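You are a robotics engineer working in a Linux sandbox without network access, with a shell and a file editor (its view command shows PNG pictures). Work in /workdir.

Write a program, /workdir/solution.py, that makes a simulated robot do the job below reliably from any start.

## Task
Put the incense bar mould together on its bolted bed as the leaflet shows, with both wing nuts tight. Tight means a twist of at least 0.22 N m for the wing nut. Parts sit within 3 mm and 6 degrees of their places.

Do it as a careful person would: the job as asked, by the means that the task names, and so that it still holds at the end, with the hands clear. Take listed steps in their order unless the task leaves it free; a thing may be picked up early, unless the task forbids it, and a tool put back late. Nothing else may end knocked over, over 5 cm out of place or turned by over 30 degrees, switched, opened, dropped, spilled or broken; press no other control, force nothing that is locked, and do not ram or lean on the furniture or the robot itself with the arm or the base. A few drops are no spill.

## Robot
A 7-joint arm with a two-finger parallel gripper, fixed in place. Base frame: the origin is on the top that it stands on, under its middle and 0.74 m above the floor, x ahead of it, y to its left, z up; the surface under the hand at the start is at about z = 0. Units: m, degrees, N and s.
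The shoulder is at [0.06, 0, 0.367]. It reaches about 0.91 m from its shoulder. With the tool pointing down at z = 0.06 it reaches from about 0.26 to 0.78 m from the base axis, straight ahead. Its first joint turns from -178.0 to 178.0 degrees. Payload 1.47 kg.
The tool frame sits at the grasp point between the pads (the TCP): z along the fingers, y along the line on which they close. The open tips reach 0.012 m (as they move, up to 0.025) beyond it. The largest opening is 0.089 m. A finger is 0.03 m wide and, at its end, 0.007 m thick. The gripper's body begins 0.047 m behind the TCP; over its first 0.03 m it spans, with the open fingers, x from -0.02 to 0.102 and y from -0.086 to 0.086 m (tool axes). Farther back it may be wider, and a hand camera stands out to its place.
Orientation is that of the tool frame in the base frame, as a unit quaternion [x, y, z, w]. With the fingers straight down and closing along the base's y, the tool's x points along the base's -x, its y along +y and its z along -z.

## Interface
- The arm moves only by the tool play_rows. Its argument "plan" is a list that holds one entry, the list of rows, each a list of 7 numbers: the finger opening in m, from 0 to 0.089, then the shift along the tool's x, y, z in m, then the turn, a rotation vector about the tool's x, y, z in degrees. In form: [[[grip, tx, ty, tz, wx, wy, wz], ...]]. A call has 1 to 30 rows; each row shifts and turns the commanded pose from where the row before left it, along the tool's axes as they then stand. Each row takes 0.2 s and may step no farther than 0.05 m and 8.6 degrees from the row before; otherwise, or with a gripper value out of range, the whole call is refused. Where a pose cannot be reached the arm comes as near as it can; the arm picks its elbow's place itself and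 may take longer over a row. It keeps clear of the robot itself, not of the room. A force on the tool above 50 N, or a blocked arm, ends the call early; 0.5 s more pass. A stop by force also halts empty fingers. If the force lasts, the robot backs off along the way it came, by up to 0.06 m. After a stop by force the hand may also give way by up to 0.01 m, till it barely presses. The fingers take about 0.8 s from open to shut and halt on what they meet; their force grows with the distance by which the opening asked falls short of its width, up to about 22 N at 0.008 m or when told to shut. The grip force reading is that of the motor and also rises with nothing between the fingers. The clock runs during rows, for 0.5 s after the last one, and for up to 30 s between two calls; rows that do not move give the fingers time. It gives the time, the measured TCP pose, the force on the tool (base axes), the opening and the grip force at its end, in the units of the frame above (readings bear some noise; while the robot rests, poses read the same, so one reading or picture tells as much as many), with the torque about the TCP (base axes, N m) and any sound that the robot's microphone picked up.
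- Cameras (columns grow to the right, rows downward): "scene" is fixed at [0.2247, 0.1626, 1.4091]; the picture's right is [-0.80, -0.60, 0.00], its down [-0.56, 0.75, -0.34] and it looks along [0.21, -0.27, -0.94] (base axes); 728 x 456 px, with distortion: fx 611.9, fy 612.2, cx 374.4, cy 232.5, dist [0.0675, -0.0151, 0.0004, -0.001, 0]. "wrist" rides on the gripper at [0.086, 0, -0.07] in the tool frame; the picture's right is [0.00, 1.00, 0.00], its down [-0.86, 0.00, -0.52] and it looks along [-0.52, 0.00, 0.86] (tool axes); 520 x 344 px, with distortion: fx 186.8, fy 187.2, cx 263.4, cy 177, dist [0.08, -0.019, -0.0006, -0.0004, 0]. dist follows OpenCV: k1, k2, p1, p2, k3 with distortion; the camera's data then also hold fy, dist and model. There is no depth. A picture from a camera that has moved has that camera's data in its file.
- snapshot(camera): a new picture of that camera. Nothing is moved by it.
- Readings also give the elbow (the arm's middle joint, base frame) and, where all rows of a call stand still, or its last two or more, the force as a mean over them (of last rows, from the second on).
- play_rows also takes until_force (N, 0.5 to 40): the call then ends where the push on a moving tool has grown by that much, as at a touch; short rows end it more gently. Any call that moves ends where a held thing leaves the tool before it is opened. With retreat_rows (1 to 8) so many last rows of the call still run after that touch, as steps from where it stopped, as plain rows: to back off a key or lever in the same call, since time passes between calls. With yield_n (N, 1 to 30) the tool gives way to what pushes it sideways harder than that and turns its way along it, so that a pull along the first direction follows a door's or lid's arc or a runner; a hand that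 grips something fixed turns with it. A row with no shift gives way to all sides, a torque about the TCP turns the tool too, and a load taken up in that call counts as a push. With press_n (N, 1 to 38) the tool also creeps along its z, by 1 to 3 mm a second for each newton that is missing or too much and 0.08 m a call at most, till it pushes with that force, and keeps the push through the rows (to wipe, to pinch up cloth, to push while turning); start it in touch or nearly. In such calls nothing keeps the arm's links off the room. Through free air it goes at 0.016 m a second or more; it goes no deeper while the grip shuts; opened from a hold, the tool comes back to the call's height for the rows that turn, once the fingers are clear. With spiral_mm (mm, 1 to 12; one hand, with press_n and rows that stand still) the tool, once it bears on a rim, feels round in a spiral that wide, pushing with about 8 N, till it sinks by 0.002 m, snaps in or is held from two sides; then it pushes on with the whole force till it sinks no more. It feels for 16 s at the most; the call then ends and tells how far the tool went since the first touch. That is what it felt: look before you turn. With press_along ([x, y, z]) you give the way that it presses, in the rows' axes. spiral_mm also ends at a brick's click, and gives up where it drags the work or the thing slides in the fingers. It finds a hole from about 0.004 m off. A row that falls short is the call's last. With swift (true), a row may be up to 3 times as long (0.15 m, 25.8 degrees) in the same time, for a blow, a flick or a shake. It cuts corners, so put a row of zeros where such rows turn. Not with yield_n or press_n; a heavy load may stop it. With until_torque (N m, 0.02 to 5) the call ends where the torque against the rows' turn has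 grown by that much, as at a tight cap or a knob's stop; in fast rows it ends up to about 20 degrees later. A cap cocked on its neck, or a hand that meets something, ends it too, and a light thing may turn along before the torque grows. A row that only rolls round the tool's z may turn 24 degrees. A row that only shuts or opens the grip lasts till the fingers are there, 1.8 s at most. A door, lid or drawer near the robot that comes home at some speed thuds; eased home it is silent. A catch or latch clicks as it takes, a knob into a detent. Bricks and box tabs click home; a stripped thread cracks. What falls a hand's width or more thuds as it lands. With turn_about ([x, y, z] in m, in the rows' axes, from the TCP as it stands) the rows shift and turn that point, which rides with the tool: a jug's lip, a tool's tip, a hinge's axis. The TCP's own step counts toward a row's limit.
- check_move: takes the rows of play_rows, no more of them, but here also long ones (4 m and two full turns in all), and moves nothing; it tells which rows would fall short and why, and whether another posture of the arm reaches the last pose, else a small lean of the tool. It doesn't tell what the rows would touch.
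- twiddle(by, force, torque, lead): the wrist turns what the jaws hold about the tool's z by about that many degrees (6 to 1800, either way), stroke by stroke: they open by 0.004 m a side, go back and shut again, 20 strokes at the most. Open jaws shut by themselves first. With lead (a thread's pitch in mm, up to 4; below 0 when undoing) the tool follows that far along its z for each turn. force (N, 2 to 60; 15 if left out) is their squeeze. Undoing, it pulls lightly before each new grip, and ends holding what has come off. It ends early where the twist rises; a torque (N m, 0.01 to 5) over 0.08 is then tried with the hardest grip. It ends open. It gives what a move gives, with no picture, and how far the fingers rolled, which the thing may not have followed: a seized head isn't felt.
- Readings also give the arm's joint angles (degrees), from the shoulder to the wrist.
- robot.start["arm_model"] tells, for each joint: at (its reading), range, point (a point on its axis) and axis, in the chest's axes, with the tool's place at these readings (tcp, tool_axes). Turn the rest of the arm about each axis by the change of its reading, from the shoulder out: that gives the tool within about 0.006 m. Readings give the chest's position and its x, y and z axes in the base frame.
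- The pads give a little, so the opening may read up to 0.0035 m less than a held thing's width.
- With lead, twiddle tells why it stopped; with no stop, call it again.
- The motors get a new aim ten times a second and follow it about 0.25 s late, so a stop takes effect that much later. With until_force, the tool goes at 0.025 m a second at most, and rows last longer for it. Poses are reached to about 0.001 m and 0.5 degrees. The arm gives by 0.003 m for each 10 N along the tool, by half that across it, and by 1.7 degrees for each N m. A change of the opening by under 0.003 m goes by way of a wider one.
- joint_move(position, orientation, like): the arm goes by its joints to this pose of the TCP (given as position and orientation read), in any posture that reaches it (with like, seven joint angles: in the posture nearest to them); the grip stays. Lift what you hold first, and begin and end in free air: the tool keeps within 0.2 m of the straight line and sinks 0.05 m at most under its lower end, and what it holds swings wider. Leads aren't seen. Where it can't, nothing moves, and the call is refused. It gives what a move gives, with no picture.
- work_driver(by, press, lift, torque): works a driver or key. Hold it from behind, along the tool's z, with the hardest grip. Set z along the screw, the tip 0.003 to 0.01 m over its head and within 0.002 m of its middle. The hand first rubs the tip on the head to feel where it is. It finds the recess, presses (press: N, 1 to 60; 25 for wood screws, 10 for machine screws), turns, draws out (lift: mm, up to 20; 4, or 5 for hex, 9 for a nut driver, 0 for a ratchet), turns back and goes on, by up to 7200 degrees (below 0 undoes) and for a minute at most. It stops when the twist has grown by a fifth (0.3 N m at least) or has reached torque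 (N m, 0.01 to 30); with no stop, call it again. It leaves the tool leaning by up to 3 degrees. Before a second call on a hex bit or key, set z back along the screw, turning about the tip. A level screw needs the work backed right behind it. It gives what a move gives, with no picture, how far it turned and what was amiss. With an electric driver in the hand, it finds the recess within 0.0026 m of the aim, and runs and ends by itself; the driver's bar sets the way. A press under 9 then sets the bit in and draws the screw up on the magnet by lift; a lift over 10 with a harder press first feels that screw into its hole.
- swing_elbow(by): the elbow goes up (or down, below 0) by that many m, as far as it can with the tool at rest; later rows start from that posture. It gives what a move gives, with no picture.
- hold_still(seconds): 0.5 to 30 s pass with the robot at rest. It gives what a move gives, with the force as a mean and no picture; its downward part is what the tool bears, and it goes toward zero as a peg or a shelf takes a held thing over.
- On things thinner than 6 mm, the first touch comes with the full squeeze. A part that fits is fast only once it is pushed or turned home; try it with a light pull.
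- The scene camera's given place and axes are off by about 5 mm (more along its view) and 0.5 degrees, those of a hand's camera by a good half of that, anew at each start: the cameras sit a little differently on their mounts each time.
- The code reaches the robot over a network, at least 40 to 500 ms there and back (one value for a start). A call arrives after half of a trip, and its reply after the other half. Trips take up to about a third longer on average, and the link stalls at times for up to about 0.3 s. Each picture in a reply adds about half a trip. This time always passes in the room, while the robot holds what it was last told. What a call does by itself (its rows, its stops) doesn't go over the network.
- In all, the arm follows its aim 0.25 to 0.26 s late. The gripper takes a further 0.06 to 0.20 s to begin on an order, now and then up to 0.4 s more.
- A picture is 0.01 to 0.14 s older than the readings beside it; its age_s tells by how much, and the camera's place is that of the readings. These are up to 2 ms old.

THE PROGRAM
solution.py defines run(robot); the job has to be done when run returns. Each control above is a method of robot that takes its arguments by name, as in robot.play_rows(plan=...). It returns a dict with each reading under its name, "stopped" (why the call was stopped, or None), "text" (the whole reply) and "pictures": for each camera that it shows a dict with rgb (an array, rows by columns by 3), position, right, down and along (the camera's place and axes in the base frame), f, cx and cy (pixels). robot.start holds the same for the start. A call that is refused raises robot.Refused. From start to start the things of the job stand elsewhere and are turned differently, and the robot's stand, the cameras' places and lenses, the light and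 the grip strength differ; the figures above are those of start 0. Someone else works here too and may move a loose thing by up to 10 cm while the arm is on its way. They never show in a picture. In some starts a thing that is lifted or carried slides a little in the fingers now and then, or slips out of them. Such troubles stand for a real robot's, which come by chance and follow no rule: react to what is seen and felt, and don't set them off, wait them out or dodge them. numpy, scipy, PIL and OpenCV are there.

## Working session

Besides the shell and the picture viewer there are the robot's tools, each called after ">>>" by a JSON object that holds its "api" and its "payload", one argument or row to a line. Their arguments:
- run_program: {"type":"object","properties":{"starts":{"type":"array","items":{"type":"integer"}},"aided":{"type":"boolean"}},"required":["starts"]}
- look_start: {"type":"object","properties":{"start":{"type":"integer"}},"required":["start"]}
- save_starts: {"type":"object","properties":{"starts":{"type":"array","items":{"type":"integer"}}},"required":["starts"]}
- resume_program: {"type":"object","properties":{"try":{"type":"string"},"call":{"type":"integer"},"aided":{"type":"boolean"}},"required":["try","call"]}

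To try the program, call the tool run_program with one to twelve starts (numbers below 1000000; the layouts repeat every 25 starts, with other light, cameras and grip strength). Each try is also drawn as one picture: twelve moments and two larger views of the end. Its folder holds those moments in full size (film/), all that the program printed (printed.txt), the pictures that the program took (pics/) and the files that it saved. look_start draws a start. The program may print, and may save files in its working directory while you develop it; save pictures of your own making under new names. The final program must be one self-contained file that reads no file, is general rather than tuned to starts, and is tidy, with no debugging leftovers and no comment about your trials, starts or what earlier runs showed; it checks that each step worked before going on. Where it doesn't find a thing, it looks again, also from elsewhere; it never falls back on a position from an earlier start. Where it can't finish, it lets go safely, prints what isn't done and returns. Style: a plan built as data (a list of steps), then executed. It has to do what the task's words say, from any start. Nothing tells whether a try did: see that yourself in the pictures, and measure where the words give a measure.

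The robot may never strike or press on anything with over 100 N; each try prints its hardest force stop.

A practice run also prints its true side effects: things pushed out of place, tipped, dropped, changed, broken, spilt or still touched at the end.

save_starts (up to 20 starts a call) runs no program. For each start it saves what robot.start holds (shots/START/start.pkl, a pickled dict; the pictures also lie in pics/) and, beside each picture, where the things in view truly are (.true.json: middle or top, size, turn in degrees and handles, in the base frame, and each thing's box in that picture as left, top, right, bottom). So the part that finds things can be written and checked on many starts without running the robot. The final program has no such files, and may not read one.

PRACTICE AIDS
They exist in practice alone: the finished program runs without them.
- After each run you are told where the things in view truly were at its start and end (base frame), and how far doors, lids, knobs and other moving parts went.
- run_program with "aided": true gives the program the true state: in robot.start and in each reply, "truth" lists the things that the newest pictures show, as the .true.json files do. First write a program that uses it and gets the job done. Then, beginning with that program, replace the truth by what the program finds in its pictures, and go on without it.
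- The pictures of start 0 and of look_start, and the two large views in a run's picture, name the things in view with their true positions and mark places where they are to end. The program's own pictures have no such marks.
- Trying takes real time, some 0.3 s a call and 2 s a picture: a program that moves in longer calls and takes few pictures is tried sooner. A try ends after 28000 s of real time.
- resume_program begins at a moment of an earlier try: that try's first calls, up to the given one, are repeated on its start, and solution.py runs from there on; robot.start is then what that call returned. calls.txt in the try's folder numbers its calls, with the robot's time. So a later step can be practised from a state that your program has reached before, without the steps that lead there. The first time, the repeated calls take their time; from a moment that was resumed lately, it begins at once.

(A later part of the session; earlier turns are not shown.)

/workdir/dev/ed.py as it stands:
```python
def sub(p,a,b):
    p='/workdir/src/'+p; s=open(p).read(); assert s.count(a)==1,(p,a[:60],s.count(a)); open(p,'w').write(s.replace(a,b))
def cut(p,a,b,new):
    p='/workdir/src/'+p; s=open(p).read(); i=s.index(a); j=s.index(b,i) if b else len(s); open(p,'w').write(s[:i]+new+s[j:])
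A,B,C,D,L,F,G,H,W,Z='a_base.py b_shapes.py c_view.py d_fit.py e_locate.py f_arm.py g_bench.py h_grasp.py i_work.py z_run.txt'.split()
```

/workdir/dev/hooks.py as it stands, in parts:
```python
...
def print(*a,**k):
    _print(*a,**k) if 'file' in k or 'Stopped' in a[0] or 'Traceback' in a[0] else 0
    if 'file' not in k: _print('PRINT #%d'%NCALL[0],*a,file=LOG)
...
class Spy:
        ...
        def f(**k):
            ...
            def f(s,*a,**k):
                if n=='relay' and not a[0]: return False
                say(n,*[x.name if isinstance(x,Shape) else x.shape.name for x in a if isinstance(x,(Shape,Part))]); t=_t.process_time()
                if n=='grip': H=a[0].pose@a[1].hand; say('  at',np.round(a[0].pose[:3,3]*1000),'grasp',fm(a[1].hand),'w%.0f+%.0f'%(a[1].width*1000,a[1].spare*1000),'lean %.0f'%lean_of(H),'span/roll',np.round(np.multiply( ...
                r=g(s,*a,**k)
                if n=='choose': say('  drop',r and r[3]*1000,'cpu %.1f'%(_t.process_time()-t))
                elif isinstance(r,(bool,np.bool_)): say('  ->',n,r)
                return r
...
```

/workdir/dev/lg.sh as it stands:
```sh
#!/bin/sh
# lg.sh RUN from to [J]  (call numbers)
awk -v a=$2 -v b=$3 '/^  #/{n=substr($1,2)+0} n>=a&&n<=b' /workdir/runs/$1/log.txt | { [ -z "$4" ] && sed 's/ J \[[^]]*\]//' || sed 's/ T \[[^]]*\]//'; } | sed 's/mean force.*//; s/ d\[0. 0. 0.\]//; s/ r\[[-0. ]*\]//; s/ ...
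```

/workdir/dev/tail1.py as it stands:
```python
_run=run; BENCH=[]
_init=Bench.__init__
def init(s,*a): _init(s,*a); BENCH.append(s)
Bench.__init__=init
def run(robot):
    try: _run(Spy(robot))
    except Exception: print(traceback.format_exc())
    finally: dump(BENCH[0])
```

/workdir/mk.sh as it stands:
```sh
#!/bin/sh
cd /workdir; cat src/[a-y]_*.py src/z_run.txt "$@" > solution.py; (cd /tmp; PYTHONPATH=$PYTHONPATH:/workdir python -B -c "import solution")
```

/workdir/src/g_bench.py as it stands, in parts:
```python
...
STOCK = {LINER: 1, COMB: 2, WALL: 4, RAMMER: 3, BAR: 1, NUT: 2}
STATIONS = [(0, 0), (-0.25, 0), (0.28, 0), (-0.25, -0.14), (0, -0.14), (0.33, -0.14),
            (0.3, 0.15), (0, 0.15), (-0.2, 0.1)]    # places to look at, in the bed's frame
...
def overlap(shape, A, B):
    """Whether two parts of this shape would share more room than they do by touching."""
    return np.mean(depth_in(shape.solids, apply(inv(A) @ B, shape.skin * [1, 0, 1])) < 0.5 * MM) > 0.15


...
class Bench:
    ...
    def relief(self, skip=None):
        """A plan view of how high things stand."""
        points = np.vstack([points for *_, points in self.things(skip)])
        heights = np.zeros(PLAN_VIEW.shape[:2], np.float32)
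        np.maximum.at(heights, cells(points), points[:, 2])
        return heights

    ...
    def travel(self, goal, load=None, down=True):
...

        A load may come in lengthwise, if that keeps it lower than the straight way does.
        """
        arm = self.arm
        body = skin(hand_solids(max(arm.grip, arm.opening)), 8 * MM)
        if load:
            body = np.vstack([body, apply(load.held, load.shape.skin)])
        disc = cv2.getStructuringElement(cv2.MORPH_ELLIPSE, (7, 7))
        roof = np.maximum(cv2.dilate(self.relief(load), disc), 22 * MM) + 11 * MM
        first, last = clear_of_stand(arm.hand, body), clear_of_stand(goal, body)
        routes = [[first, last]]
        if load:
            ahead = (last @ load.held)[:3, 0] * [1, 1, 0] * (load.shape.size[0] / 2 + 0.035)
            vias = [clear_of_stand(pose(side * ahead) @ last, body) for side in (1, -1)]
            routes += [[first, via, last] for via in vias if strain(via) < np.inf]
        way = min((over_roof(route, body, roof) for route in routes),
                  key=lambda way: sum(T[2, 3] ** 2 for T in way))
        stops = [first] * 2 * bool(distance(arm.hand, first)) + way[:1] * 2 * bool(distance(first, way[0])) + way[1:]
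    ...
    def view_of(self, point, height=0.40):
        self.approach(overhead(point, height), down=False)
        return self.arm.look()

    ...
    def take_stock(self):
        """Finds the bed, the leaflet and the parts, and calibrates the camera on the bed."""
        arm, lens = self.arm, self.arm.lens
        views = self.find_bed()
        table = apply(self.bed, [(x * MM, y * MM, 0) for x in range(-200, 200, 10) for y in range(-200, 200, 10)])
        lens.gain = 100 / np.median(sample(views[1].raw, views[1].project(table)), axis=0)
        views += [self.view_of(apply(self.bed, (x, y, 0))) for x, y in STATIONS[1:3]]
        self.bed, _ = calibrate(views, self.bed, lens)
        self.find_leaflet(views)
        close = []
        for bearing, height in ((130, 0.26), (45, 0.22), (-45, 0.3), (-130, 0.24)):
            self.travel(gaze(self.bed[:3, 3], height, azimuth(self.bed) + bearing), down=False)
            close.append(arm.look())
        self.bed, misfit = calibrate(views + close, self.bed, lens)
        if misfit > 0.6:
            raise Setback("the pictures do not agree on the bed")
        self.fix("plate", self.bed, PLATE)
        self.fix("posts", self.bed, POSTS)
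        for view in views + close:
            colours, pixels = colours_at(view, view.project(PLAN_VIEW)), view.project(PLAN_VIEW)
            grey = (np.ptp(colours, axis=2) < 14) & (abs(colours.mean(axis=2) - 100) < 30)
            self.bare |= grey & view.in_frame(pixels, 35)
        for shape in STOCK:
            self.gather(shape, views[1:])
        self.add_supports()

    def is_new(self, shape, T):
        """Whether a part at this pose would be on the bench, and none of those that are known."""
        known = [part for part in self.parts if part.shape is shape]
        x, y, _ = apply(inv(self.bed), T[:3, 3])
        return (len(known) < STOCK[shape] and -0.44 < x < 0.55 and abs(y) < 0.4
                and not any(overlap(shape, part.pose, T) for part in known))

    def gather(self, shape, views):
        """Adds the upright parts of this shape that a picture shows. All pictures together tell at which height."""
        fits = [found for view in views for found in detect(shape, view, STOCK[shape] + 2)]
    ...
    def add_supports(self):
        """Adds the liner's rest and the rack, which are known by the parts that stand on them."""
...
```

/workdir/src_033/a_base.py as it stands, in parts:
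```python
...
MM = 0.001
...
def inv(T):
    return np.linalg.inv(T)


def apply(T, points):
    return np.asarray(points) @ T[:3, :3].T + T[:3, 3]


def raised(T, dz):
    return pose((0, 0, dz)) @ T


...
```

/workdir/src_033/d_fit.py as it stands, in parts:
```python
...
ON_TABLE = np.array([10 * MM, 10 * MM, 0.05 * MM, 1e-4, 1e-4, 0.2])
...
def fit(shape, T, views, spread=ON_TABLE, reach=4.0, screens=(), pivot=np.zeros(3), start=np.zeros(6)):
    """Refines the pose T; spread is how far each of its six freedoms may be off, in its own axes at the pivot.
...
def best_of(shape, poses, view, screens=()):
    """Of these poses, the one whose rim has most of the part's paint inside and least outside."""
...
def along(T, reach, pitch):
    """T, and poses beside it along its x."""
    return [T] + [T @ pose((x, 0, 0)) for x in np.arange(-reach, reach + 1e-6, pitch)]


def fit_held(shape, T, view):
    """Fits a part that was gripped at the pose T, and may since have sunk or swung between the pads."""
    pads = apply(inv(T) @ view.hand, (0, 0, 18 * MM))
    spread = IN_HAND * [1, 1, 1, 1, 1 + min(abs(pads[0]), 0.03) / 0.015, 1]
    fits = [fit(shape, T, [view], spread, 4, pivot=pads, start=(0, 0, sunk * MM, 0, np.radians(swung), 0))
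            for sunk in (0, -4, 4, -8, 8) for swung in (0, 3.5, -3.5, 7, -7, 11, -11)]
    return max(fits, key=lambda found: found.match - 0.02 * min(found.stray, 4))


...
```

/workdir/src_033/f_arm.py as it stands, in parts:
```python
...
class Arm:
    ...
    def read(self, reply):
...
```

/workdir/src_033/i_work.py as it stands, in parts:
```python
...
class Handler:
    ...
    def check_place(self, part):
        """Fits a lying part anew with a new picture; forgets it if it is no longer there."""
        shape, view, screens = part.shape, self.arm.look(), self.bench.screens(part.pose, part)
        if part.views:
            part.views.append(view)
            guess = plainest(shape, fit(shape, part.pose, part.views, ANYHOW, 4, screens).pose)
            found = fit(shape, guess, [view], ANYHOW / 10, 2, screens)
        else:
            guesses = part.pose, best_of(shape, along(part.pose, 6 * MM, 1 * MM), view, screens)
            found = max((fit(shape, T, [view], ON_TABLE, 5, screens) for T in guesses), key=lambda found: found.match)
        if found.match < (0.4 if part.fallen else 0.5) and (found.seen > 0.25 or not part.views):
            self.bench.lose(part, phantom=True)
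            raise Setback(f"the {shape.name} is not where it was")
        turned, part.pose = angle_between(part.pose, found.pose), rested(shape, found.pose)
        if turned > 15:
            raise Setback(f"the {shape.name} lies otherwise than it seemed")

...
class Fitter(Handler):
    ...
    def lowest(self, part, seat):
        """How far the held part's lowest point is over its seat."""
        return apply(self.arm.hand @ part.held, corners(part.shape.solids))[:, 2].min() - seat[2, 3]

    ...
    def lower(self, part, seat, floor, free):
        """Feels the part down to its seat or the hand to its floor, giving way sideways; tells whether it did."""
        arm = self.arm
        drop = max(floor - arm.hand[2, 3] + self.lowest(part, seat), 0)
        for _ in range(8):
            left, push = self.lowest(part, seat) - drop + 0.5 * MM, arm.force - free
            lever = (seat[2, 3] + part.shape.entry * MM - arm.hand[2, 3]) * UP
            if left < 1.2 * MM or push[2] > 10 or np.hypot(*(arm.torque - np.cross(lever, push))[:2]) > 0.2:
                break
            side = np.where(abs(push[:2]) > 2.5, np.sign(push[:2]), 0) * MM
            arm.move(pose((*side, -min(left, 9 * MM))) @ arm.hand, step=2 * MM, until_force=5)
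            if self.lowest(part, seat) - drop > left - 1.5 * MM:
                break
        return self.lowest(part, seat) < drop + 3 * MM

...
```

```bash
cd /workdir; cat > /tmp/e.py <<'EOF'
exec(open('/workdir/dev/ed.py').read())
sub(W,'''            guesses = part.pose, best_of(shape, along(part.pose, 6 * MM, 1 * MM), view, screens)
            found = max((fit(shape, T, [view], ON_TABLE, 5, screens) for T in guesses), key=lambda found: found.match)
''','''            found = fit_standing(shape, part.pose, view, screens, () if part.fallen else shape.levels)
''')
sub(D,'''def fit_held(shape, T, view):''','''def fit_standing(shape, T, view, screens, levels):
    """Fits a part that stands near the pose T, at that height or at one of these levels."""
    def best(guesses):
        return max((fit(shape, guess, [view], ON_TABLE, 5, screens) for guess in guesses), key=lambda fit: fit.match)

    found = best([T, best_of(shape, along(T, 6 * MM, 1 * MM), view, screens)])
    others = [raised(found.pose, level * MM - T[2, 3]) for level in levels if abs(level * MM - T[2, 3]) > 3 * MM]
    return best([found.pose, *others]) if others else found


def fit_held(shape, T, view):''')
sub(D,'key=lambda fit: fit.match','key=lambda one: one.match')
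sub(G,'''        for shape in STOCK:
            self.gather(shape, views[1:])
        self.add_supports()
''','''        for shape in STOCK:
            self.gather(shape, views[1:])
        for x, y in STATIONS[3:]:
            if self.missing():
                view = self.view_of(apply(self.bed, (x, y, 0)))
                for shape in self.missing():
                    self.gather(shape, [view])
        self.add_supports()

    def missing(self):
        """The shapes of which not all parts are known."""
        return [shape for shape in STOCK if sum(part.shape is shape for part in self.parts) < STOCK[shape]]
''')
sub(G,'''        known = [part for part in self.parts if part.shape is shape]
        x, y, _ = apply(inv(self.bed), T[:3, 3])
        return (len(known) < STOCK[shape] and -0.44 < x < 0.55 and abs(y) < 0.4
                and not any(overlap(shape, part.pose, T) for part in known))
''','''        x, y, _ = apply(inv(self.bed), T[:3, 3])
        return (shape in self.missing() and -0.44 < x < 0.55 and abs(y) < 0.4
                and not any(overlap(shape, part.pose, T) for part in self.parts if part.shape is shape))
''')
sub(G,'''        roof = np.maximum(cv2.dilate(self.relief(load), disc), 22 * MM) + 11 * MM
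''','''        unknown = (55 if self.missing() else 22) * MM
        roof = np.maximum(cv2.dilate(self.relief(load), disc), unknown) + 11 * MM
''')
EOF
python /tmp/e.py; ./mk.sh; awk 'length>120{print FILENAME": "FNR}' src/*; dev/lg.sh 034_start131 135 212 | grep -v strays | cut -c1-170
```

```text
 #135 t267 n4 d[ 9. -0.1 -15.6] UF15 p [256.6 652.1 73.2] F [-0.3, -0.2, 0.2] T [0.06, -0.01, 0.02] w3.9
insert wall
 #136 t272 n22 d[-216.5 27.3 -167.6] r[ 1.7 0.1 -3.3] p [280. 380.9 111.1] F [-0.6, -0.5, -0.3] T [0.01, 0.0, 0.01] w3.9
 fit check_hold wall [137] m0.80 s0.69 moved [-0.5 -0.2 -0.3] [-0. 0.2 0.1]
 check_hold TRUE-belief [ 1.2 1.1 -2.9] tilt 0 (belief 0.5)
enter wall
 #138 t275 n2 d[-5.6 -1.2 4.5] r[0.1 5.3 0.4] p [278.9 378.7 104.2] F [0.8, 0.1, 0.3] T [-0.03, 0.0, -0.06] w3.9
 fit check_hold wall [139] m0.72 s0.74 moved [-0.6 -0.1 -0.3] [-0. 0.2 -0. ]
 check_hold TRUE-belief [ 0.3 0.6 -2.3] tilt 5 (belief 5.1)
 #140 t278 n9 d[-4.9 0. 6.9] UF3 p [278.7 378.3 94.8] F [0.3, -0.4, -0.5] T [0.0, -0.03, 0.01] w3.9
 #141 t280 n4 d[-3.3 0.1 -1.9] r[-0.4 -0.2 0.1] UF5 p [278.6 374.3 94.9] F [-0.7, -0.1, -0.7] T [0.01, -0.01, 0.02] w3.9
 #142 t284 n11 d[0.2 0.2 9.3] r[ 0.1 -5.1 -0.5] {'until_torque': 0.15} p [278.8 379.1 86.9] F [-0.1, -1.2, -1.5] T [-0.01, -0.02, 0.0] w3.9
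 -> enter True
lower wall
 #143 t286 n5 d[-4.5 -0.1 7.8] UF5 p [279.1 379.3 78.5] F [-0.7, 0.4, -1.3] T [0.01, 0.0, -0.01] w3.9
 #144 t287 n5 d[-4.5 -0.1 7.8] UF5 p [279.1 379.7 68.4] F [0.4, -0.1, -0.4] T [-0.01, -0.02, 0.0] w3.9
 #145 t289 n3 d[-2.3 -0. 4. ] UF5 p [279.1 379.7 67.9] F [-0.6, 0.4, -0.3] T [0.04, 0.0, 0.01] w3.9 stopped in row 2: TOUCH
 -> lower False
 #146 t291 n5 d[ 15.3 0.2 -26.2] p [278. 379.5 97.6] F [-0.4, 0.5, -1.2] T [0.02, 0.02, -0.02] w3.9
 fit check_hold wall [147] m0.71 s0.74 moved [-0.5 -0.1 -0.3] [-0. 0.2 -0. ]
 check_hold TRUE-belief [ 0.5 0.9 -2.1] tilt 0 (belief 0.5)
enter wall
 #148 t293 n2 d[ 3.3 1. -6.3] r[0.1 5.5 0.1] p [279. 379.5 105.8] F [0.1, -0.3, -0.4] T [-0.02, -0.04, 0.01] w3.9
 fit check_hold wall [149] m0.73 s0.71 moved [-0.7 -0.2 -0.4] [-0. 0.3 0. ]
 check_hold TRUE-belief [ 1.1 1.1 -2.2] tilt 5 (belief 5.2)
 #150 t297 n10 d[-5.8 -0. 8.1] UF3 p [279.9 379.3 95.1] F [0.5, 0.6, -0.8] T [-0.01, 0.0, 0.04] w3.9
 #151 t299 n4 d[-3.2 -1.2 -1.7] r[-0.1 -0.3 -0. ] UF5 p [278.8 376. 95.8] F [0.2, 1.2, -0.4] T [0.01, 0.02, 0.0] w3.9
 #152 t302 n10 d[-0.6 -0.1 9.6] r[ 0.2 -5. 0.2] {'until_torque': 0.15} p [278.3 379.7 86.9] F [0.7, -0.3, -1.2] T [0.01, 0.0, -0.02] w3.9
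 -> enter True
lower wall
 #153 t304 n5 d[-4.5 0. 7.8] UF5 p [279.1 380.7 76.6] F [-0.2, -0.6, -0.4] T [0.0, 0.02, 0.0] w3.9
 #154 t306 n5 d[-4.5 0. 7.8] UF5 p [279.2 380.7 68.3] F [0.3, -0.1, -0.7] T [-0.02, -0.03, -0.05] w3.9
 #155 t307 n3 d[-2.2 0. 3.7] UF5 p [279.3 380.9 67.8] F [0.9, -0.1, 1.7] T [0.03, -0.01, 0.03] w3.9 stopped in row 2: TOUCH
 -> lower False
 #156 t309 n5 d[ 15.5 -0. -26.5] p [279.1 379.3 98.4] F [0.9, 0.2, -0.1] T [-0.01, -0.03, 0.0] w3.9
 fit check_hold wall [157] m0.72 s0.74 moved [-0.5 -0.1 -0.2] [-0. 0.2 0. ]
 check_hold TRUE-belief [ 0.7 1.2 -1.9] tilt 0 (belief 0.4)
enter wall
 #158 t311 n2 d[ 1.4 -0.4 -6.5] r[-0. 5.2 0. ] p [278.6 377.9 104.5] F [-0.1, -1.5, -0.3] T [-0.02, -0.03, -0.03] w3.9
 fit check_hold wall [159] m0.69 s0.74 moved [-0.7 -0.1 -0.4] [ 0. 0.2 -0. ]
 check_hold TRUE-belief [ 1.1 1.4 -2.1] tilt 5 (belief 4.9)
 #160 t315 n10 d[-5.4 0. 7.7] UF3 p [278.6 379.8 94.8] F [-1.0, -0.1, -1.0] T [0.0, 0.0, 0.01] w3.9
 #161 t318 n7 d[-5. 0.2 -3.6] r[-0.3 0.1 -0.2] UF5 p [278.7 373.5 96.2] F [0.0, 0.9, -0.8] T [0.0, -0.02, 0.04] w3.9
 #162 t321 n11 d[-0.3 0.1 10. ] r[ 0.1 -5.3 -0. ] {'until_torque': 0.15} p [279. 378.3 86.4] F [-0.8, -0.2, -0.5] T [-0.02, -0.01, 0.01] w3.9
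 -> enter True
lower wall
 #163 t323 n5 d[-4.5 -0. 7.8] UF5 p [278.8 378. 77.5] F [-0.1, 0.5, -0.7] T [-0.01, 0.04, -0.01] w3.9
 #164 t325 n5 d[-4.6 -0.1 7.8] UF5 p [279.1 378.3 68.7] F [0.2, 0.5, 0.0] T [0.0, 0.02, -0.02] w3.9
 #165 t326 n3 d[-2.4 -0. 4.2] UF5 p [278.9 378.3 67.6] F [-0.8, -2.2, 1.2] T [0.04, 0.0, 0.04] w3.9 stopped in row 2: TOUCH
 #166 t328 n2 d[-1.8 -0. 3.1] UF5 p [278.9 378.3 67.6] F [-0.3, 0.2, 0.2] T [0.0, -0.05, -0.01] w3.9 stopped in row 2: TOUCH
 -> lower False
 #167 t329 n5 d[ 15.6 0.2 -26.6] p [278. 378.7 99.3] F [-0.6, -0.2, -0.2] T [0.0, 0.0, 0.01] w3.9
 fit check_hold wall [168] m0.76 s0.72 moved [-0.7 -0.2 -0.3] [-0. 0.3 0.1]
 check_hold TRUE-belief [ 0.2 1. -3.1] tilt 0 (belief 0.5)
enter wall
 #169 t332 n2 d[ 2. -0.1 -4.7] r[ 0.2 5.4 -0. ] p [277.7 378.2 105.3] F [1.0, 0.5, -0.6] T [0.01, -0.03, 0.01] w3.9
 fit check_hold wall [170] m0.69 s0.74 moved [-0.7 -0.2 -0.4] [-0. 0.2 0.1]
 check_hold TRUE-belief [ 0.7 0.6 -2.6] tilt 5 (belief 5.3)
 #171 t334 n2 d[ 0. -0. 0.] r[-0. -0.5 -0. ] p [277.6 378.1 104.8] F [0.3, -1.2, -0.1] T [-0.01, -0.01, 0.0] w3.9
 #172 t336 n2 d[ 0. 0. -0.] r[-0. 0.5 -0. ] p [277.9 378.1 105.4] F [0.7, -0.3, -1.5] T [0.01, 0.01, 0.01] w3.9
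 #173 t337 n2 d[ 0. 0. -0.] r[ 0. -0.5 0. ] p [277.9 378.3 105.3] F [-0.1, 0.3, -0.7] T [-0.03, -0.02, -0.03] w3.9
 #174 t338 n2 d[ 0. 0. -0.] r[-0. 0.5 -0. ] p [278.1 378. 104.9] F [0.0, 0.3, 1.1] T [0.05, 0.01, 0.01] w3.9
 #175 t341 n9 d[-5.1 0. 7.2] UF3 p [278.9 377.2 95.9] F [1.1, -0.3, -1.7] T [-0.02, -0.01, -0.01] w3.9
 #176 t343 n3 d[-2.4 -1.1 -1.1] r[-0.1 -0.3 0.2] UF5 p [277.1 374.6 94.5] F [1.4, -0.2, 0.0] T [-0.02, -0.09, 0.09] w3.9
 #177 t346 n10 d[0.8 0.6 8.1] r[ 0.1 -4.9 0.1] {'until_torque': 0.15} p [279.5 379.4 89.2] F [0.7, -0.8, -0.5] T [0.02, 0.07, 0.06] w3.9
 -> enter True
lower wall
 #178 t348 n5 d[-4.5 0. 7.8] UF5 p [278.6 380. 79.4] F [0.7, 0.0, -1.2] T [0.02, -0.01, 0.01] w3.9
 #179 t350 n5 d[-4.5 0. 7.8] UF5 p [278.6 379.4 71.4] F [-0.4, 0.0, -0.6] T [-0.02, 0.0, -0.02] w3.9
 #180 t352 n4 d[-3.8 0. 6.4] UF5 p [279.2 380.3 67.8] F [-0.7, 0.5, 0.2] T [-0.03, 0.0, 0.04] w3.9 stopped in row 4: TOUCH
 #181 t353 n2 d[-1.9 0. 3.3] UF5 p [278.9 380.8 67.8] F [-0.4, -0.9, 0.1] T [0.05, 0.02, 0.01] w3.9 stopped in row 2: TOUCH
 -> lower False
 #182 t355 n5 d[ 15.4 -0.1 -26.5] p [276.9 382. 98.7] F [0.4, -0.1, -0.8] T [-0.04, -0.03, 0.0] w3.9
 fit check_hold wall [183] m0.73 s0.74 moved [-0.6 -0.2 -0.3] [-0. 0.3 -0. ]
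 check_hold TRUE-belief [ 0.9 0.8 -2.1] tilt 0 (belief 0.3)
enter wall
 #184 t357 n2 d[-0.1 2.9 -7.1] r[-0.1 5.1 -0.2] p [281.3 377.4 104.8] F [-0.5, 0.0, -0.5] T [-0.03, -0.02, -0.03] w3.9
 fit check_hold wall [185] m0.70 s0.74 moved [-0.8 -0.2 -0.4] [-0. 0.3 -0. ]
 check_hold TRUE-belief [ 0.7 1.3 -2.1] tilt 5 (belief 5.0)
 #186 t360 n2 d[ 0.8 -1. 0.6] p [280.1 378.6 104.7] F [-0.3, 0.0, 0.9] T [-0.1, 0.0, -0.02] w3.9
 #187 t363 n9 d[-5.2 0. 7.3] UF3 p [279.9 377.6 95. ] F [-0.5, 0.0, -1.2] T [-0.02, 0.02, -0.03] w3.9
 #188 t364 n3 d[-2.4 -0.1 -1.6] r[ 0.1 -0. -0.2] UF5 p [280. 375.1 94.5] F [-0.4, 0.2, 0.1] T [0.0, 0.08, -0.05] w3.9
 #189 t366 n11 d[ 0.2 -0.2 8.2] r[-0.2 -5.2 0. ] {'until_torque': 0.15} p [280.6 377.4 93.7] F [-1.2, -0.5, -0.5] T [0.0, 0.04, -0.06] w3.9 stopped in row 6: the torque g
 -> enter False
 #190 t367 n2 d[ 5.4 0. -8.1] p [281.6 376.5 103.9] F [-0.1, -0.3, 0.1] T [0.0, 0.0, 0.03] w3.9
 fit check_hold wall [191] m0.74 s0.70 moved [-0.9 -0.2 -0.4] [-0. 0.4 -0.1]
 check_hold TRUE-belief [ 0.6 0.6 -2.7] tilt 3 (belief 3.2)
enter wall
 #192 t370 n2 d[ 3.8 -2.7 1.5] r[ 0.3 1.8 -0.1] p [277.9 381.5 104.4] F [0.4, 0.0, -0.6] T [0.0, -0.02, -0.01] w3.9
 fit check_hold wall [193] m0.68 s0.74 moved [-1. -0.1 -0.5] [-0. 0.3 -0.1]
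 check_hold TRUE-belief [ 0.7 0.9 -2.2] tilt 5 (belief 5.3)
 #194 t372 n2 d[-0.8 1. -0.6] p [279. 380.5 103.8] F [0.2, -0.8, -0.6] T [0.01, 0.04, 0.0] w3.9
 #195 t373 n2 d[-0. 0. -0.] r[-0. -0.5 0. ] p [279.5 380.2 104.2] F [-0.2, -0.3, -0.1] T [-0.01, 0.01, -0.02] w3.9
 #196 t374 n2 r[-0. 0.5 -0. ] p [279.4 380. 104.1] F [0.2, 0.4, -1.0] T [0.0, 0.03, 0.01] w3.9
 #197 t376 n2 d[-0. -0. 0.] r[-0. -0.5 0. ] p [279. 380.6 103.8] F [-0.2, 0.1, -1.2] T [-0.03, -0.03, 0.0] w3.9
 #198 t379 n9 d[-5. 0. 7.1] UF3 p [278. 378.8 95.6] F [1.0, 0.2, -0.8] T [0.04, 0.0, -0.02] w3.9
 #199 t380 n3 d[-1.3 0.8 -1.6] r[-0.2 0.4 -0.2] UF5 p [279.7 378.9 96.2] F [0.6, 0.0, -1.3] T [-0.03, 0.01, -0.01] w3.9
 #200 t382 n11 d[-1.5 -0.9 7.7] r[ 0.1 -5.1 0. ] {'until_torque': 0.15} p [279.5 381. 92.9] F [0.0, 0.6, -0.4] T [0.0, 0.03, 0.0] w3.9 stopped in row 7: the torque grew b
 -> enter False
 #201 t384 n3 d[ 5.6 0. -8.4] p [279.9 380.6 103.9] F [-0.1, -0.4, -0.3] T [0.02, 0.01, -0.01] w3.9
 fit check_hold wall [202] m0.72 s0.74 moved [-0.9 -0.2 -0.4] [-0. 0.3 -0.1]
 check_hold TRUE-belief [ 0.6 0.9 -1.9] tilt 3 (belief 3.1)
enter wall
 #203 t386 n2 d[-3.1 -1.1 -2.9] r[-0.1 2. 0.2] p [278.3 376.2 105.5] F [0.7, -0.4, -0.7] T [0.04, 0.01, 0.01] w3.9
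 fit check_hold wall [204] m0.71 s0.74 moved [-0.9 -0.2 -0.4] [-0. 0.3 0. ]
 check_hold TRUE-belief [ 0.9 1.2 -2.5] tilt 5 (belief 4.9)
 #205 t390 n10 d[-5.7 -0. 8. ] UF3 p [278.8 376.9 94.3] F [0.1, 0.1, -0.7] T [-0.01, 0.0, 0.02] w3.9
 #206 t392 n5 d[-3.4 -0. -2.4] r[-0.1 0. 0.2] UF5 p [278.7 373.8 94.7] F [-0.5, 3.8, -0.7] T [0.15, 0.03, -0.02] w3.9
 #207 t395 n11 d[-0.8 0.1 8.6] r[-0.1 -5.2 -0. ] {'until_torque': 0.15} p [278.4 377.9 86.4] F [0.0, 3.9, 0.7] T [0.08, -0.02, 0.0] w3.9
 -> enter True
lower wall
 #208 t397 n5 d[-3.7 0. 8.3] UF5 p [278.7 377.9 77.5] F [-0.2, 2.7, 0.3] T [0.03, 0.02, 0.01] w3.9
 #209 t399 n5 d[-3.7 0. 8.3] UF5 p [278.4 377.9 67.7] F [0.1, 0.2, 1.7] T [0.12, 0.0, 0.02] w3.9
 #210 t400 n2 d[-1.9 0. 3.2] UF5 p [277.9 378.5 67.8] F [0.5, 0.5, 1.3] T [0.09, -0.02, 0.0] w3.9 stopped in row 2: TOUCH
 -> lower False
 #211 t402 n5 d[ 15.5 -0.1 -26.4] p [278.6 379.4 100.4] F [-0.4, -0.7, -0.3] T [0.0, 0.01, -0.01] w3.9
 fit check_hold wall [212] m0.74 s0.74 moved [-0.7 -0.2 -0.3] [-0. 0.3 0. ]
 check_hold TRUE-belief [ 0.3 1.6 -2. ] tilt 0 (belief 0.4)
PRINT #212 Setback: the wall does not go in.
regroup
```

```bash
cd /workdir; for r in runs/033* runs/034*; do echo -n "$r "; grep -A2 "^feels_seated" $r/log.txt | grep "until_force" | sed 's/.* p \[\([^]]*\)\].*/\1/' | awk '{printf "%s ", $3}'; echo; done; for r in runs/033* runs/034*; do echo "$r"; grep -B1 -A2 -e "-> lower True" $r/log.txt | python -c "
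import sys,re
t=sys.stdin.read().split('--\n')
o=[]
for b in t:
    l=b.strip().split('\n'); nm=[x for x in l if x.startswith('let_go')]
    o.append((nm[0].split()[-1][:2] if nm else 'co')+('T' if 'force on the tool' in l[0] else '-'))
print(' ',*o)"; done
```

```text
runs/033_start108 89.3 89.2 89.4 
runs/033_start110 89.4 89.4 89.3 
runs/034_start130 89.5 89.3 89.3 
runs/034_start131 89.4 89.5 89.4 
runs/034_start132 89.3 89.3 89.3 
runs/034_start134 89.4 89.4 89.4 
runs/034_start136 89.3 89.3 89.4 
runs/034_start137 89.1 89.4 89.3 
runs/034_start139 89.3 89.4 89.5 
runs/034_start140 89.5 89.5 89.2 
runs/033_start108
  li- co- co- wa- wa- wa- wa- ra- ra- ra- baT
runs/033_start110
  liT co- co- wa- wa- wa- wa- ra- raT ra- ba-
runs/034_start130
  li- co- co- waT wa- wa- wa- ra- ra- ra- ba-
runs/034_start131
  li- coT coT wa- wa- wa- wa- ra- ra- ra- ba-
runs/034_start132
  li- co- coT waT wa- wa- wa- ra- ra- ra- ba-
runs/034_start134
  li- co- coT waT wa- wa- wa- ra- ra- ra- ba-
runs/034_start136
  li- co- coT wa- wa- wa- wa- ra- ra- ra- baT
runs/034_start137
  li- co- co- wa- wa- wa- wa- ra- ra- ra- ba-
runs/034_start139
  li- co- coT wa- wa- wa- wa- ra- ra- ra- ba-
runs/034_start140
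  li- co- co- wa- wa- wa- wa- ra- ra- ra- ba-
```

```bash
cd /workdir; cat > /tmp/e.py <<'EOF'
exec(open('/workdir/dev/ed.py').read())
sub(W,"return self.lowest(part, seat) < drop + 3 * MM","return self.lowest(part, seat) < drop + 5.5 * MM")
EOF
python /tmp/e.py; cat >> dev/sm.py <<'EOF'
    import pickle,os
    pk=f.replace('log.txt','views.pkl')
    if os.path.exists(pk):
        first={}; last={}
        for v in pickle.load(open(pk,'rb'))[1]:
            for t in v[7] or []:
                if t['name'] in('parts rack','liner rest','mould leaflet'):
                    c=np.array(t['centre']); 
                    if t['name'] in last and np.linalg.norm(c-last[t['name']][0])>.004: print('   MOVED',t['name'],'%.0f mm'%(np.linalg.norm(c-last[t['name']][0])*1000),last[t['name']][1],v[0])
                    last[t['name']]=(c,v[0])
EOF
python dev/sm.py 03[34] | grep -E "MOVED|done" | cut -c1-60; ./mk.sh dev/hooks.py dev/force.py dev/tail1.py
```

```text
033_start108 done 13 t 1122 calls 596 maxJ3 54 J5 46 Fmax (8
033_start110 done 13 t 1029 calls 576 maxJ3 62 J5 87 Fmax (6
034_start130 done 13 t 901 calls 488 maxJ3 55 J5 70 Fmax (7,
034_start131 done 13 t 1693 calls 834 maxJ3 59 J5 48 Fmax (9
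034_start132 done 13 t 1075 calls 587 maxJ3 66 J5 55 Fmax (7
034_start134 done 13 t 896 calls 529 maxJ3 58 J5 61 Fmax (6,
034_start136 done 13 t 896 calls 522 maxJ3 40 J5 67 Fmax (8,
034_start137 done 13 t 1310 calls 680 maxJ3 48 J5 45 Fmax (7
   MOVED parts rack 136 mm 325 340
034_start139 done 13 t 881 calls 484 maxJ3 61 J5 102 Fmax (5
034_start140 done 13 t 992 calls 513 maxJ3 61 J5 52 Fmax (8,
```

>>> {"api": "run_program", "payload": {
  "starts": [141,142,143,144,146,148],
  "aided": true
}}

```text
start 141: the program ran to its end; ended at 1364 s after 722 calls; force stops 0; side effects: none; picture: runs/035_start141/film.png
truly, at the start (base frame, m): mould liner middle [0.236, -0.385, 0.017], turned -177.0 degrees; end comb middle [0.531, -0.356, 0.015], turned 83.0 degrees; end comb middle [0.305, -0.071, 0.015], turned 133.0 degrees; mould wall middle [0.69, -0.147, 0.023], turned -174.0 degrees; mould wall middle [0.693, -0.178, 0.023], turned -174.0 degrees; mould wall middle [0.696, -0.209, 0.023], turned -174.0 degrees; mould wall middle [0.7, -0.24, 0.023], turned -174.0 degrees; rammer middle [0.479, -0.033, 0.024], turned -130.0 degrees; rammer middle [0.708, -0.317, 0.032], turned -174.0 degrees; rammer middle [0.712, -0.357, 0.032], turned -174.0 degrees; press bar middle [0.172, -0.147, 0.006], turned -170.0 degrees; wing nut middle [0.093, -0.227, 0.011], turned 83.0 degrees; wing nut middle [0.236, -0.174, 0.011], turned -175.0 degrees; mould leaflet middle [0.435, -0.534, 0.133], turned 180.0 degrees
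truly, at the end (base frame, m): mould liner middle [0.435, -0.219, 0.015], turned -180.0 degrees; end comb middle [0.34, -0.22, 0.033], turned -180.0 degrees; end comb middle [0.53, -0.22, 0.033], turned 0.0 degrees; mould wall middle [0.435, -0.229, 0.033], turned -180.0 degrees; mould wall middle [0.434, -0.21, 0.033], turned -180.0 degrees; mould wall middle [0.434, -0.246, 0.033], turned 180.0 degrees; mould wall middle [0.435, -0.193, 0.033], turned 180.0 degrees; rammer middle [0.436, -0.237, 0.042], turned -180.0 degrees; rammer middle [0.434, -0.202, 0.042], turned 180.0 degrees; rammer middle [0.436, -0.22, 0.042], turned -180.0 degrees; press bar middle [0.435, -0.219, 0.082], turned 0.0 degrees; wing nut middle [0.435, -0.276, 0.099], turned -176.0 degrees; wing nut middle [0.435, -0.164, 0.099], turned -160.0 degrees; mould leaflet middle [0.435, -0.534, 0.133], turned 180.0 degrees; liner rest middle [0.236, -0.385, 0.007], turned -177.0 degrees; parts rack middle [0.701, -0.252, 0.009], turned -174.0 degrees
truly, parts that move: brown mailer right inner wall turns from 90 (shut) to 0 (open) degrees: -0 at the start, -0 to -0 on the way, -0 at the end; brown mailer right wall top turns from 90 (shut) to 0 (open) degrees: -0 at the start, -0 to -0 on the way, -0 at the end

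start 142: the program ran to its end; ended at 1245 s after 673 calls; force stops 0; side effects: none; picture: runs/035_start142/film.png
truly, at the start (base frame, m): mould liner middle [0.169, -0.348, 0.017], turned -172.0 degrees; end comb middle [0.443, -0.397, 0.015], turned 140.0 degrees; end comb middle [0.322, -0.129, 0.015], turned 164.0 degrees; mould wall middle [0.701, -0.236, 0.023], turned -176.0 degrees; mould wall middle [0.703, -0.267, 0.023], turned -176.0 degrees; mould wall middle [0.705, -0.298, 0.023], turned -176.0 degrees; mould wall middle [0.708, -0.329, 0.023], turned -176.0 degrees; rammer middle [0.71, -0.367, 0.032], turned -176.0 degrees; rammer middle [0.621, -0.042, 0.024], turned 48.0 degrees; rammer middle [0.716, -0.446, 0.032], turned -176.0 degrees; press bar middle [0.113, -0.242, 0.006], turned 108.0 degrees; wing nut middle [0.323, -0.364, 0.011], turned 102.0 degrees; wing nut middle [0.308, -0.431, 0.011], turned -109.0 degrees; mould leaflet middle [0.435, -0.584, 0.133], turned 180.0 degrees
truly, at the end (base frame, m): mould liner middle [0.436, -0.269, 0.015], turned 0.0 degrees; end comb middle [0.53, -0.27, 0.033], turned 0.0 degrees; end comb middle [0.34, -0.27, 0.033], turned -180.0 degrees; mould wall middle [0.435, -0.296, 0.033], turned 180.0 degrees; mould wall middle [0.434, -0.261, 0.033], turned -180.0 degrees; mould wall middle [0.435, -0.279, 0.033], turned 0.0 degrees; mould wall middle [0.434, -0.243, 0.033], turned 0.0 degrees; rammer middle [0.436, -0.252, 0.042], turned 180.0 degrees; rammer middle [0.435, -0.288, 0.042], turned 0.0 degrees; rammer middle [0.434, -0.27, 0.042], turned 180.0 degrees; press bar middle [0.435, -0.27, 0.082], turned -180.0 degrees; wing nut middle [0.435, -0.326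, 0.099], turned -160.0 degrees; wing nut middle [0.435, -0.214, 0.099], turned -150.0 degrees; mould leaflet middle [0.435, -0.584, 0.133], turned 180.0 degrees; liner rest middle [0.169, -0.348, 0.007], turned -172.0 degrees; parts rack middle [0.708, -0.341, 0.009], turned -176.0 degrees
truly, parts that move: brown mailer right inner wall turns from 90 (shut) to 0 (open) degrees: -0 at the start, -0 to -0 on the way, -0 at the end; brown mailer right wall top turns from 90 (shut) to 0 (open) degrees: -0 at the start, -0 to -0 on the way, -0 at the end

start 143: the program ran to its end; ended at 1347 s after 693 calls; force stops 0; side effects: none; picture: runs/035_start143/film.png
truly, at the start (base frame, m): mould liner middle [0.177, -0.418, 0.017], turned -172.0 degrees; end comb middle [0.353, -0.085, 0.015], turned -88.0 degrees; end comb middle [0.473, -0.124, 0.015], turned -156.0 degrees; mould wall middle [0.685, -0.16, 0.023], turned 178.0 degrees; mould wall middle [0.683, -0.191, 0.023], turned 178.0 degrees; mould wall middle [0.682, -0.222, 0.023], turned 178.0 degrees; mould wall middle [0.681, -0.253, 0.023], turned 178.0 degrees; rammer middle [0.679, -0.291, 0.032], turned 178.0 degrees; rammer middle [0.494, -0.381, 0.024], turned 170.0 degrees; rammer middle [0.676, -0.371, 0.032], turned 178.0 degrees; press bar middle [0.174, -0.262, 0.006], turned -174.0 degrees; wing nut middle [0.348, -0.395, 0.011], turned -141.0 degrees; wing nut middle [0.245, -0.241, 0.011], turned 36.0 degrees; parts rack middle [0.68, -0.265, 0.009], turned 178.0 degrees; mould leaflet middle [0.435, -0.584, 0.133], turned 180.0 degrees
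truly, at the end (base frame, m): mould liner middle [0.436, -0.27, 0.015], turned 0.0 degrees; end comb middle [0.53, -0.269, 0.033], turned 0.0 degrees; end comb middle [0.34, -0.27, 0.033], turned 180.0 degrees; mould wall middle [0.435, -0.279, 0.033], turned -180.0 degrees; mould wall middle [0.435, -0.26, 0.033], turned -180.0 degrees; mould wall middle [0.434, -0.296, 0.033], turned 180.0 degrees; mould wall middle [0.435, -0.243, 0.033], turned 180.0 degrees; rammer middle [0.435, -0.252, 0.042], turned 180.0 degrees; rammer middle [0.435, -0.288, 0.042], turned 180.0 degrees; rammer middle [0.434, -0.27, 0.042], turned -180.0 degrees; press bar middle [0.434, -0.27, 0.082], turned 180.0 degrees; wing nut middle [0.435, -0.326, 0.099], turned 15.0 degrees; wing nut middle [0.435, -0.214, 0.099], turned -152.0 degrees; mould leaflet middle [0.435, -0.584, 0.133], turned 180.0 degrees; parts rack middle [0.68, -0.265, 0.009], turned 177.0 degrees; liner rest middle [0.177, -0.418, 0.007], turned -172.0 degrees
truly, parts that move: brown mailer right inner wall turns from 90 (shut) to 0 (open) degrees: -0 at the start, -0 to -0 on the way, -0 at the end; brown mailer right wall top turns from 90 (shut) to 0 (open) degrees: -0 at the start, -0 to -0 on the way, -0 at the end; brown mailer right front ear turns from 90 (shut) to 0 (open) degrees: -0 at the start, -0 to -0 on the way, -0 at the end

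start 144: the program ran to its end; ended at 1942 s after 1025 calls; force stops 0; side effects: none; picture: runs/035_start144/film.png
truly, at the start (base frame, m): mould liner middle [0.187, -0.425, 0.017], turned -180.0 degrees; end comb middle [0.176, -0.359, 0.015], turned 87.0 degrees; end comb middle [0.379, -0.079, 0.015], turned -99.0 degrees; mould wall middle [0.64, -0.236, 0.023], turned -171.0 degrees; mould wall middle [0.645, -0.267, 0.023], turned -171.0 degrees; mould wall middle [0.65, -0.297, 0.023], turned -171.0 degrees; mould wall middle [0.655, -0.328, 0.023], turned -171.0 degrees; rammer middle [0.531, -0.136, 0.024], turned -169.0 degrees; rammer middle [0.48, -0.413, 0.024], turned -34.0 degrees; rammer middle [0.674, -0.444, 0.032], turned -171.0 degrees; press bar middle [0.061, -0.267, 0.006], turned -154.0 degrees; wing nut middle [0.039, -0.425, 0.011], turned 156.0 degrees; wing nut middle [0.337, -0.148, 0.011], turned -126.0 degrees; mould leaflet middle [0.385, -0.584, 0.133], turned 180.0 degrees
truly, at the end (base frame, m): mould liner middle [0.386, -0.27, 0.015], turned -180.0 degrees; end comb middle [0.48, -0.27, 0.033], turned 0.0 degrees; end comb middle [0.29, -0.269, 0.033], turned -180.0 degrees; mould wall middle [0.386, -0.278, 0.033], turned 0.0 degrees; mould wall middle [0.384, -0.261, 0.033], turned 180.0 degrees; mould wall middle [0.384, -0.243, 0.033], turned -180.0 degrees; mould wall middle [0.385, -0.296, 0.033], turned 0.0 degrees; rammer middle [0.384, -0.252, 0.042], turned 180.0 degrees; rammer middle [0.384, -0.288, 0.042], turned 0.0 degrees; rammer middle [0.386, -0.27, 0.042], turned 180.0 degrees; press bar middle [0.386, -0.27, 0.082], turned -180.0 degrees; wing nut middle [0.385,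 -0.214, 0.099], turned 26.0 degrees; wing nut middle [0.385, -0.326, 0.099], turned -167.0 degrees; mould leaflet middle [0.385, -0.584, 0.133], turned 180.0 degrees; liner rest middle [0.186, -0.441, 0.007], turned 172.0 degrees; parts rack middle [0.657, -0.34, 0.009], turned -171.0 degrees
truly, parts that move: brown mailer right inner wall turns from 90 (shut) to 0 (open) degrees: -0 at the start, -0 to -0 on the way, -0 at the end; brown mailer right wall top turns from 90 (shut) to 0 (open) degrees: -0 at the start, -0 to -0 on the way, -0 at the end

start 146: the program ran to its end; ended at 1908 s after 1105 calls; force stops 0; side effects: none; picture: runs/035_start146/film.png
truly, at the start (base frame, m): mould liner middle [0.265, -0.425, 0.017], turned -180.0 degrees; end comb middle [0.439, -0.139, 0.015], turned -101.0 degrees; end comb middle [0.429, -0.399, 0.015], turned 43.0 degrees; mould wall middle [0.754, -0.117, 0.023], turned 173.0 degrees; mould wall middle [0.75, -0.148, 0.023], turned 173.0 degrees; mould wall middle [0.747, -0.178, 0.023], turned 173.0 degrees; mould wall middle [0.743, -0.209, 0.023], turned 173.0 degrees; rammer middle [0.589, -0.42, 0.024], turned -166.0 degrees; rammer middle [0.733, -0.286, 0.032], turned 173.0 degrees; rammer middle [0.728, -0.326, 0.032], turned 173.0 degrees; press bar middle [0.25, -0.299, 0.006], turned -163.0 degrees; wing nut middle [0.308, -0.15, 0.011], turned 163.0 degrees; wing nut middle [0.324, -0.206, 0.011], turned -148.0 degrees; mould leaflet middle [0.485, -0.584, 0.133], turned -180.0 degrees
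truly, at the end (base frame, m): mould liner middle [0.485, -0.27, 0.015], turned -180.0 degrees; end comb middle [0.39, -0.27, 0.033], turned -180.0 degrees; end comb middle [0.58, -0.269, 0.033], turned 0.0 degrees; mould wall middle [0.485, -0.296, 0.033], turned 180.0 degrees; mould wall middle [0.485, -0.279, 0.033], turned -180.0 degrees; mould wall middle [0.484, -0.243, 0.033], turned -180.0 degrees; mould wall middle [0.484, -0.26, 0.033], turned 0.0 degrees; rammer middle [0.486, -0.288, 0.042], turned 180.0 degrees; rammer middle [0.486, -0.252, 0.042], turned -180.0 degrees; rammer middle [0.485, -0.27, 0.042], turned -180.0 degrees; press bar middle [0.486, -0.269, 0.082], turned -180.0 degrees; wing nut middle [0.485, -0.214, 0.099], turned -152.0 degrees; wing nut middle [0.324, -0.206, 0.011], turned -148.0 degrees; parts rack middle [0.741, -0.221, 0.009], turned 173.0 degrees; liner rest middle [0.256, -0.421, 0.007], turned -179.0 degrees; mould leaflet middle [0.485, -0.585, 0.133], turned -180.0 degrees
truly, parts that move: brown mailer right inner wall turns from 90 (shut) to 0 (open) degrees: -0 at the start, -0 to -0 on the way, -0 at the end; brown mailer right wall top turns from 90 (shut) to 0 (open) degrees: -0 at the start, -0 to -0 on the way, -0 at the end
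Stopped, since there were too many setbacks. Not done: first wing nut, tight; second wing nut, tight.

start 148: the program ran to its end; ended at 1853 s after 842 calls; force stops 0; side effects: none; picture: runs/035_start148/film.png
truly, at the start (base frame, m): mould liner middle [0.184, -0.372, 0.017], turned -172.0 degrees; end comb middle [0.261, -0.099, 0.015], turned 117.0 degrees; end comb middle [0.226, -0.229, 0.015], turned -149.0 degrees; mould wall middle [0.682, -0.162, 0.023], turned -167.0 degrees; mould wall middle [0.689, -0.193, 0.023], turned -167.0 degrees; mould wall middle [0.695, -0.223, 0.023], turned -167.0 degrees; mould wall middle [0.702, -0.253, 0.023], turned -167.0 degrees; rammer middle [0.484, -0.396, 0.024], turned -1.0 degrees; rammer middle [0.484, -0.338, 0.024], turned 165.0 degrees; rammer middle [0.729, -0.368, 0.032], turned -167.0 degrees; press bar middle [0.109, -0.198, 0.006], turned 176.0 degrees; wing nut middle [0.361, -0.375, 0.011], turned 145.0 degrees; wing nut middle [0.45, -0.044, 0.011], turned 64.0 degrees; mould leaflet middle [0.435, -0.534, 0.133], turned 180.0 degrees; liner rest middle [0.184, -0.372, 0.007], turned -172.0 degrees; parts rack middle [0.705, -0.265, 0.009], turned -167.0 degrees
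truly, at the end (base frame, m): mould liner middle [0.436, -0.22, 0.015], turned 0.0 degrees; end comb middle [0.34, -0.22, 0.033], turned 180.0 degrees; end comb middle [0.53, -0.22, 0.033], turned 0.0 degrees; mould wall middle [0.434, -0.229, 0.033], turned 180.0 degrees; mould wall middle [0.434, -0.21, 0.033], turned 180.0 degrees; mould wall middle [0.434, -0.246, 0.033], turned 180.0 degrees; mould wall middle [0.434, -0.193, 0.033], turned -180.0 degrees; rammer middle [0.435, -0.238, 0.042], turned 180.0 degrees; rammer middle [0.435, -0.202, 0.042], turned 180.0 degrees; rammer middle [0.435, -0.219, 0.042], turned 0.0 degrees; press bar middle [0.435, -0.219, 0.082], turned 180.0 degrees; wing nut middle [0.435, -0.164, 0.099], turned -148.0 degrees; wing nut middle [0.435, -0.276, 0.099], turned 21.0 degrees; mould leaflet middle [0.435, -0.534, 0.133], turned 180.0 degrees; parts rack middle [0.704, -0.264, 0.009], turned -168.0 degrees; liner rest middle [0.184, -0.372, 0.007], turned -172.0 degrees
truly, parts that move: brown mailer right inner wall turns from 90 (shut) to 0 (open) degrees: -0 at the start, -0 to -0 on the way, -0 at the end; brown mailer right wall top turns from 90 (shut) to 0 (open) degrees: -0 at the start, -0 to -0 on the way, -0 at the end
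```

```bash
cd /workdir; python dev/sm.py 035
```

```text
035_start141 done 13 t 1364 calls 722 maxJ3 53 J5 158 Fmax (9, 561) 
   DROP end comb [t90] rel [t90] rel [t0] 
   DROP wall [t16] 
   DROP wall [t0] 
   DROP rammer [t90] rel [t0] 
   DROP press bar [t180] 
     #507 the press bar is not where it was. [t180] 
   DROP wing nut [t0]
035_start142 done 13 t 1245 calls 673 maxJ3 117 J5 92 Fmax (7, 614) 
   DROP end comb [t85] rel [t0] 
   DROP wall [t18] 
   DROP wall [t13] 
   DROP rammer [t90] rel [t0] 
   DROP press bar [t0] 
     #567 the wing nut does not sit in its place. [t0]
035_start143 done 13 t 1346 calls 693 maxJ3 117 J5 155 Fmax (7, 631) 
   DROP end comb [t90] rel [t90] rel [t0] lowerF#275 enterF#283 
   DROP rammer [t107] rel [t90] rel [t90] rel [t0] 
     #446 the part has slipped in the fingers or out of them. [t0]
035_start144 done 13 t 1942 calls 1025 maxJ3 118 J5 159 Fmax (6, 846) 
   DROP liner [t18] rel 
     #58 the fingers missed the liner. [t0] 
   DROP end comb [t90] rel [t0] 
     #201 the part has slipped in the fingers or out of them. [t0] 
   DROP wall [t86] rel [t90] rel top 
     #270 the part has slipped in the fingers or out of them. [t90] rel top [t180] 
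   DROP wall [t166 m0.75] 
     #332 the wall is not where it was. [t166 m0.74] 
     #347 the wall is not where it was. [t166 m0.58] enterF#377 enterF#388 
   DROP rammer [t90] rel [t90] rel 
     #598 the part has slipped in the fingers or out of them. [t90] rel [t90] rel [t90] rel [t0] enterF#732 
   DROP press bar [t0] rel [t0] enterF#814 rel [t0]
   MOVED liner rest 16 mm 53 63
035_start146 done 11 t 1908 calls 1105 maxJ3 117 J5 154 Fmax (7, 888) 
   DROP end comb [t90] rel [t0] enterF#132 
   DROP wall [t0] 
   DROP wall [t76] rel 
     #274 the part has slipped in the fingers or out of them. [t90] rel top 
     #299 the part has slipped in the fingers or out of them. [t90] rel top [t0] enterF#394 
   DROP rammer [t163] rel [t90] rel [t0] 
     #560 the part has slipped in the fingers or out of them. [t90] rel [t90] rel [t0] enterF#643 
   DROP press bar [t0] [t0] rel [t0] 
   DROP wing nut [t0] 
   DROP wing nut [t0] 
   DROP wing nut [t0] 
     #948 the wing nut does not sit in its place. [t0] 
     #981 the wing nut does not sit in its place. [t0] 
     #1013 the wing nut does not sit in its place. [t0] [t0] 
     #1102 Stopped, since there were too many setbacks. Not done: first wing nut, tight; second wing nut, tight.
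   MOVED liner rest 10 mm 58 72
035_start148 done 13 t 1853 calls 842 maxJ3 117 J5 158 Fmax (7, 770) 
   DROP liner [t0] 
   DROP end comb [t0] 
   DROP wall [t40 m0.74] rel [t0] 
   DROP wall [t91] rel [t90] rel top [t180] 
   DROP rammer [t90] rel [t0] enterF#530 
   DROP press bar [t0] 
     #581 the fingers met something beside the press bar. 
     #591 the fingers met something beside the press bar. rel [t0]
```

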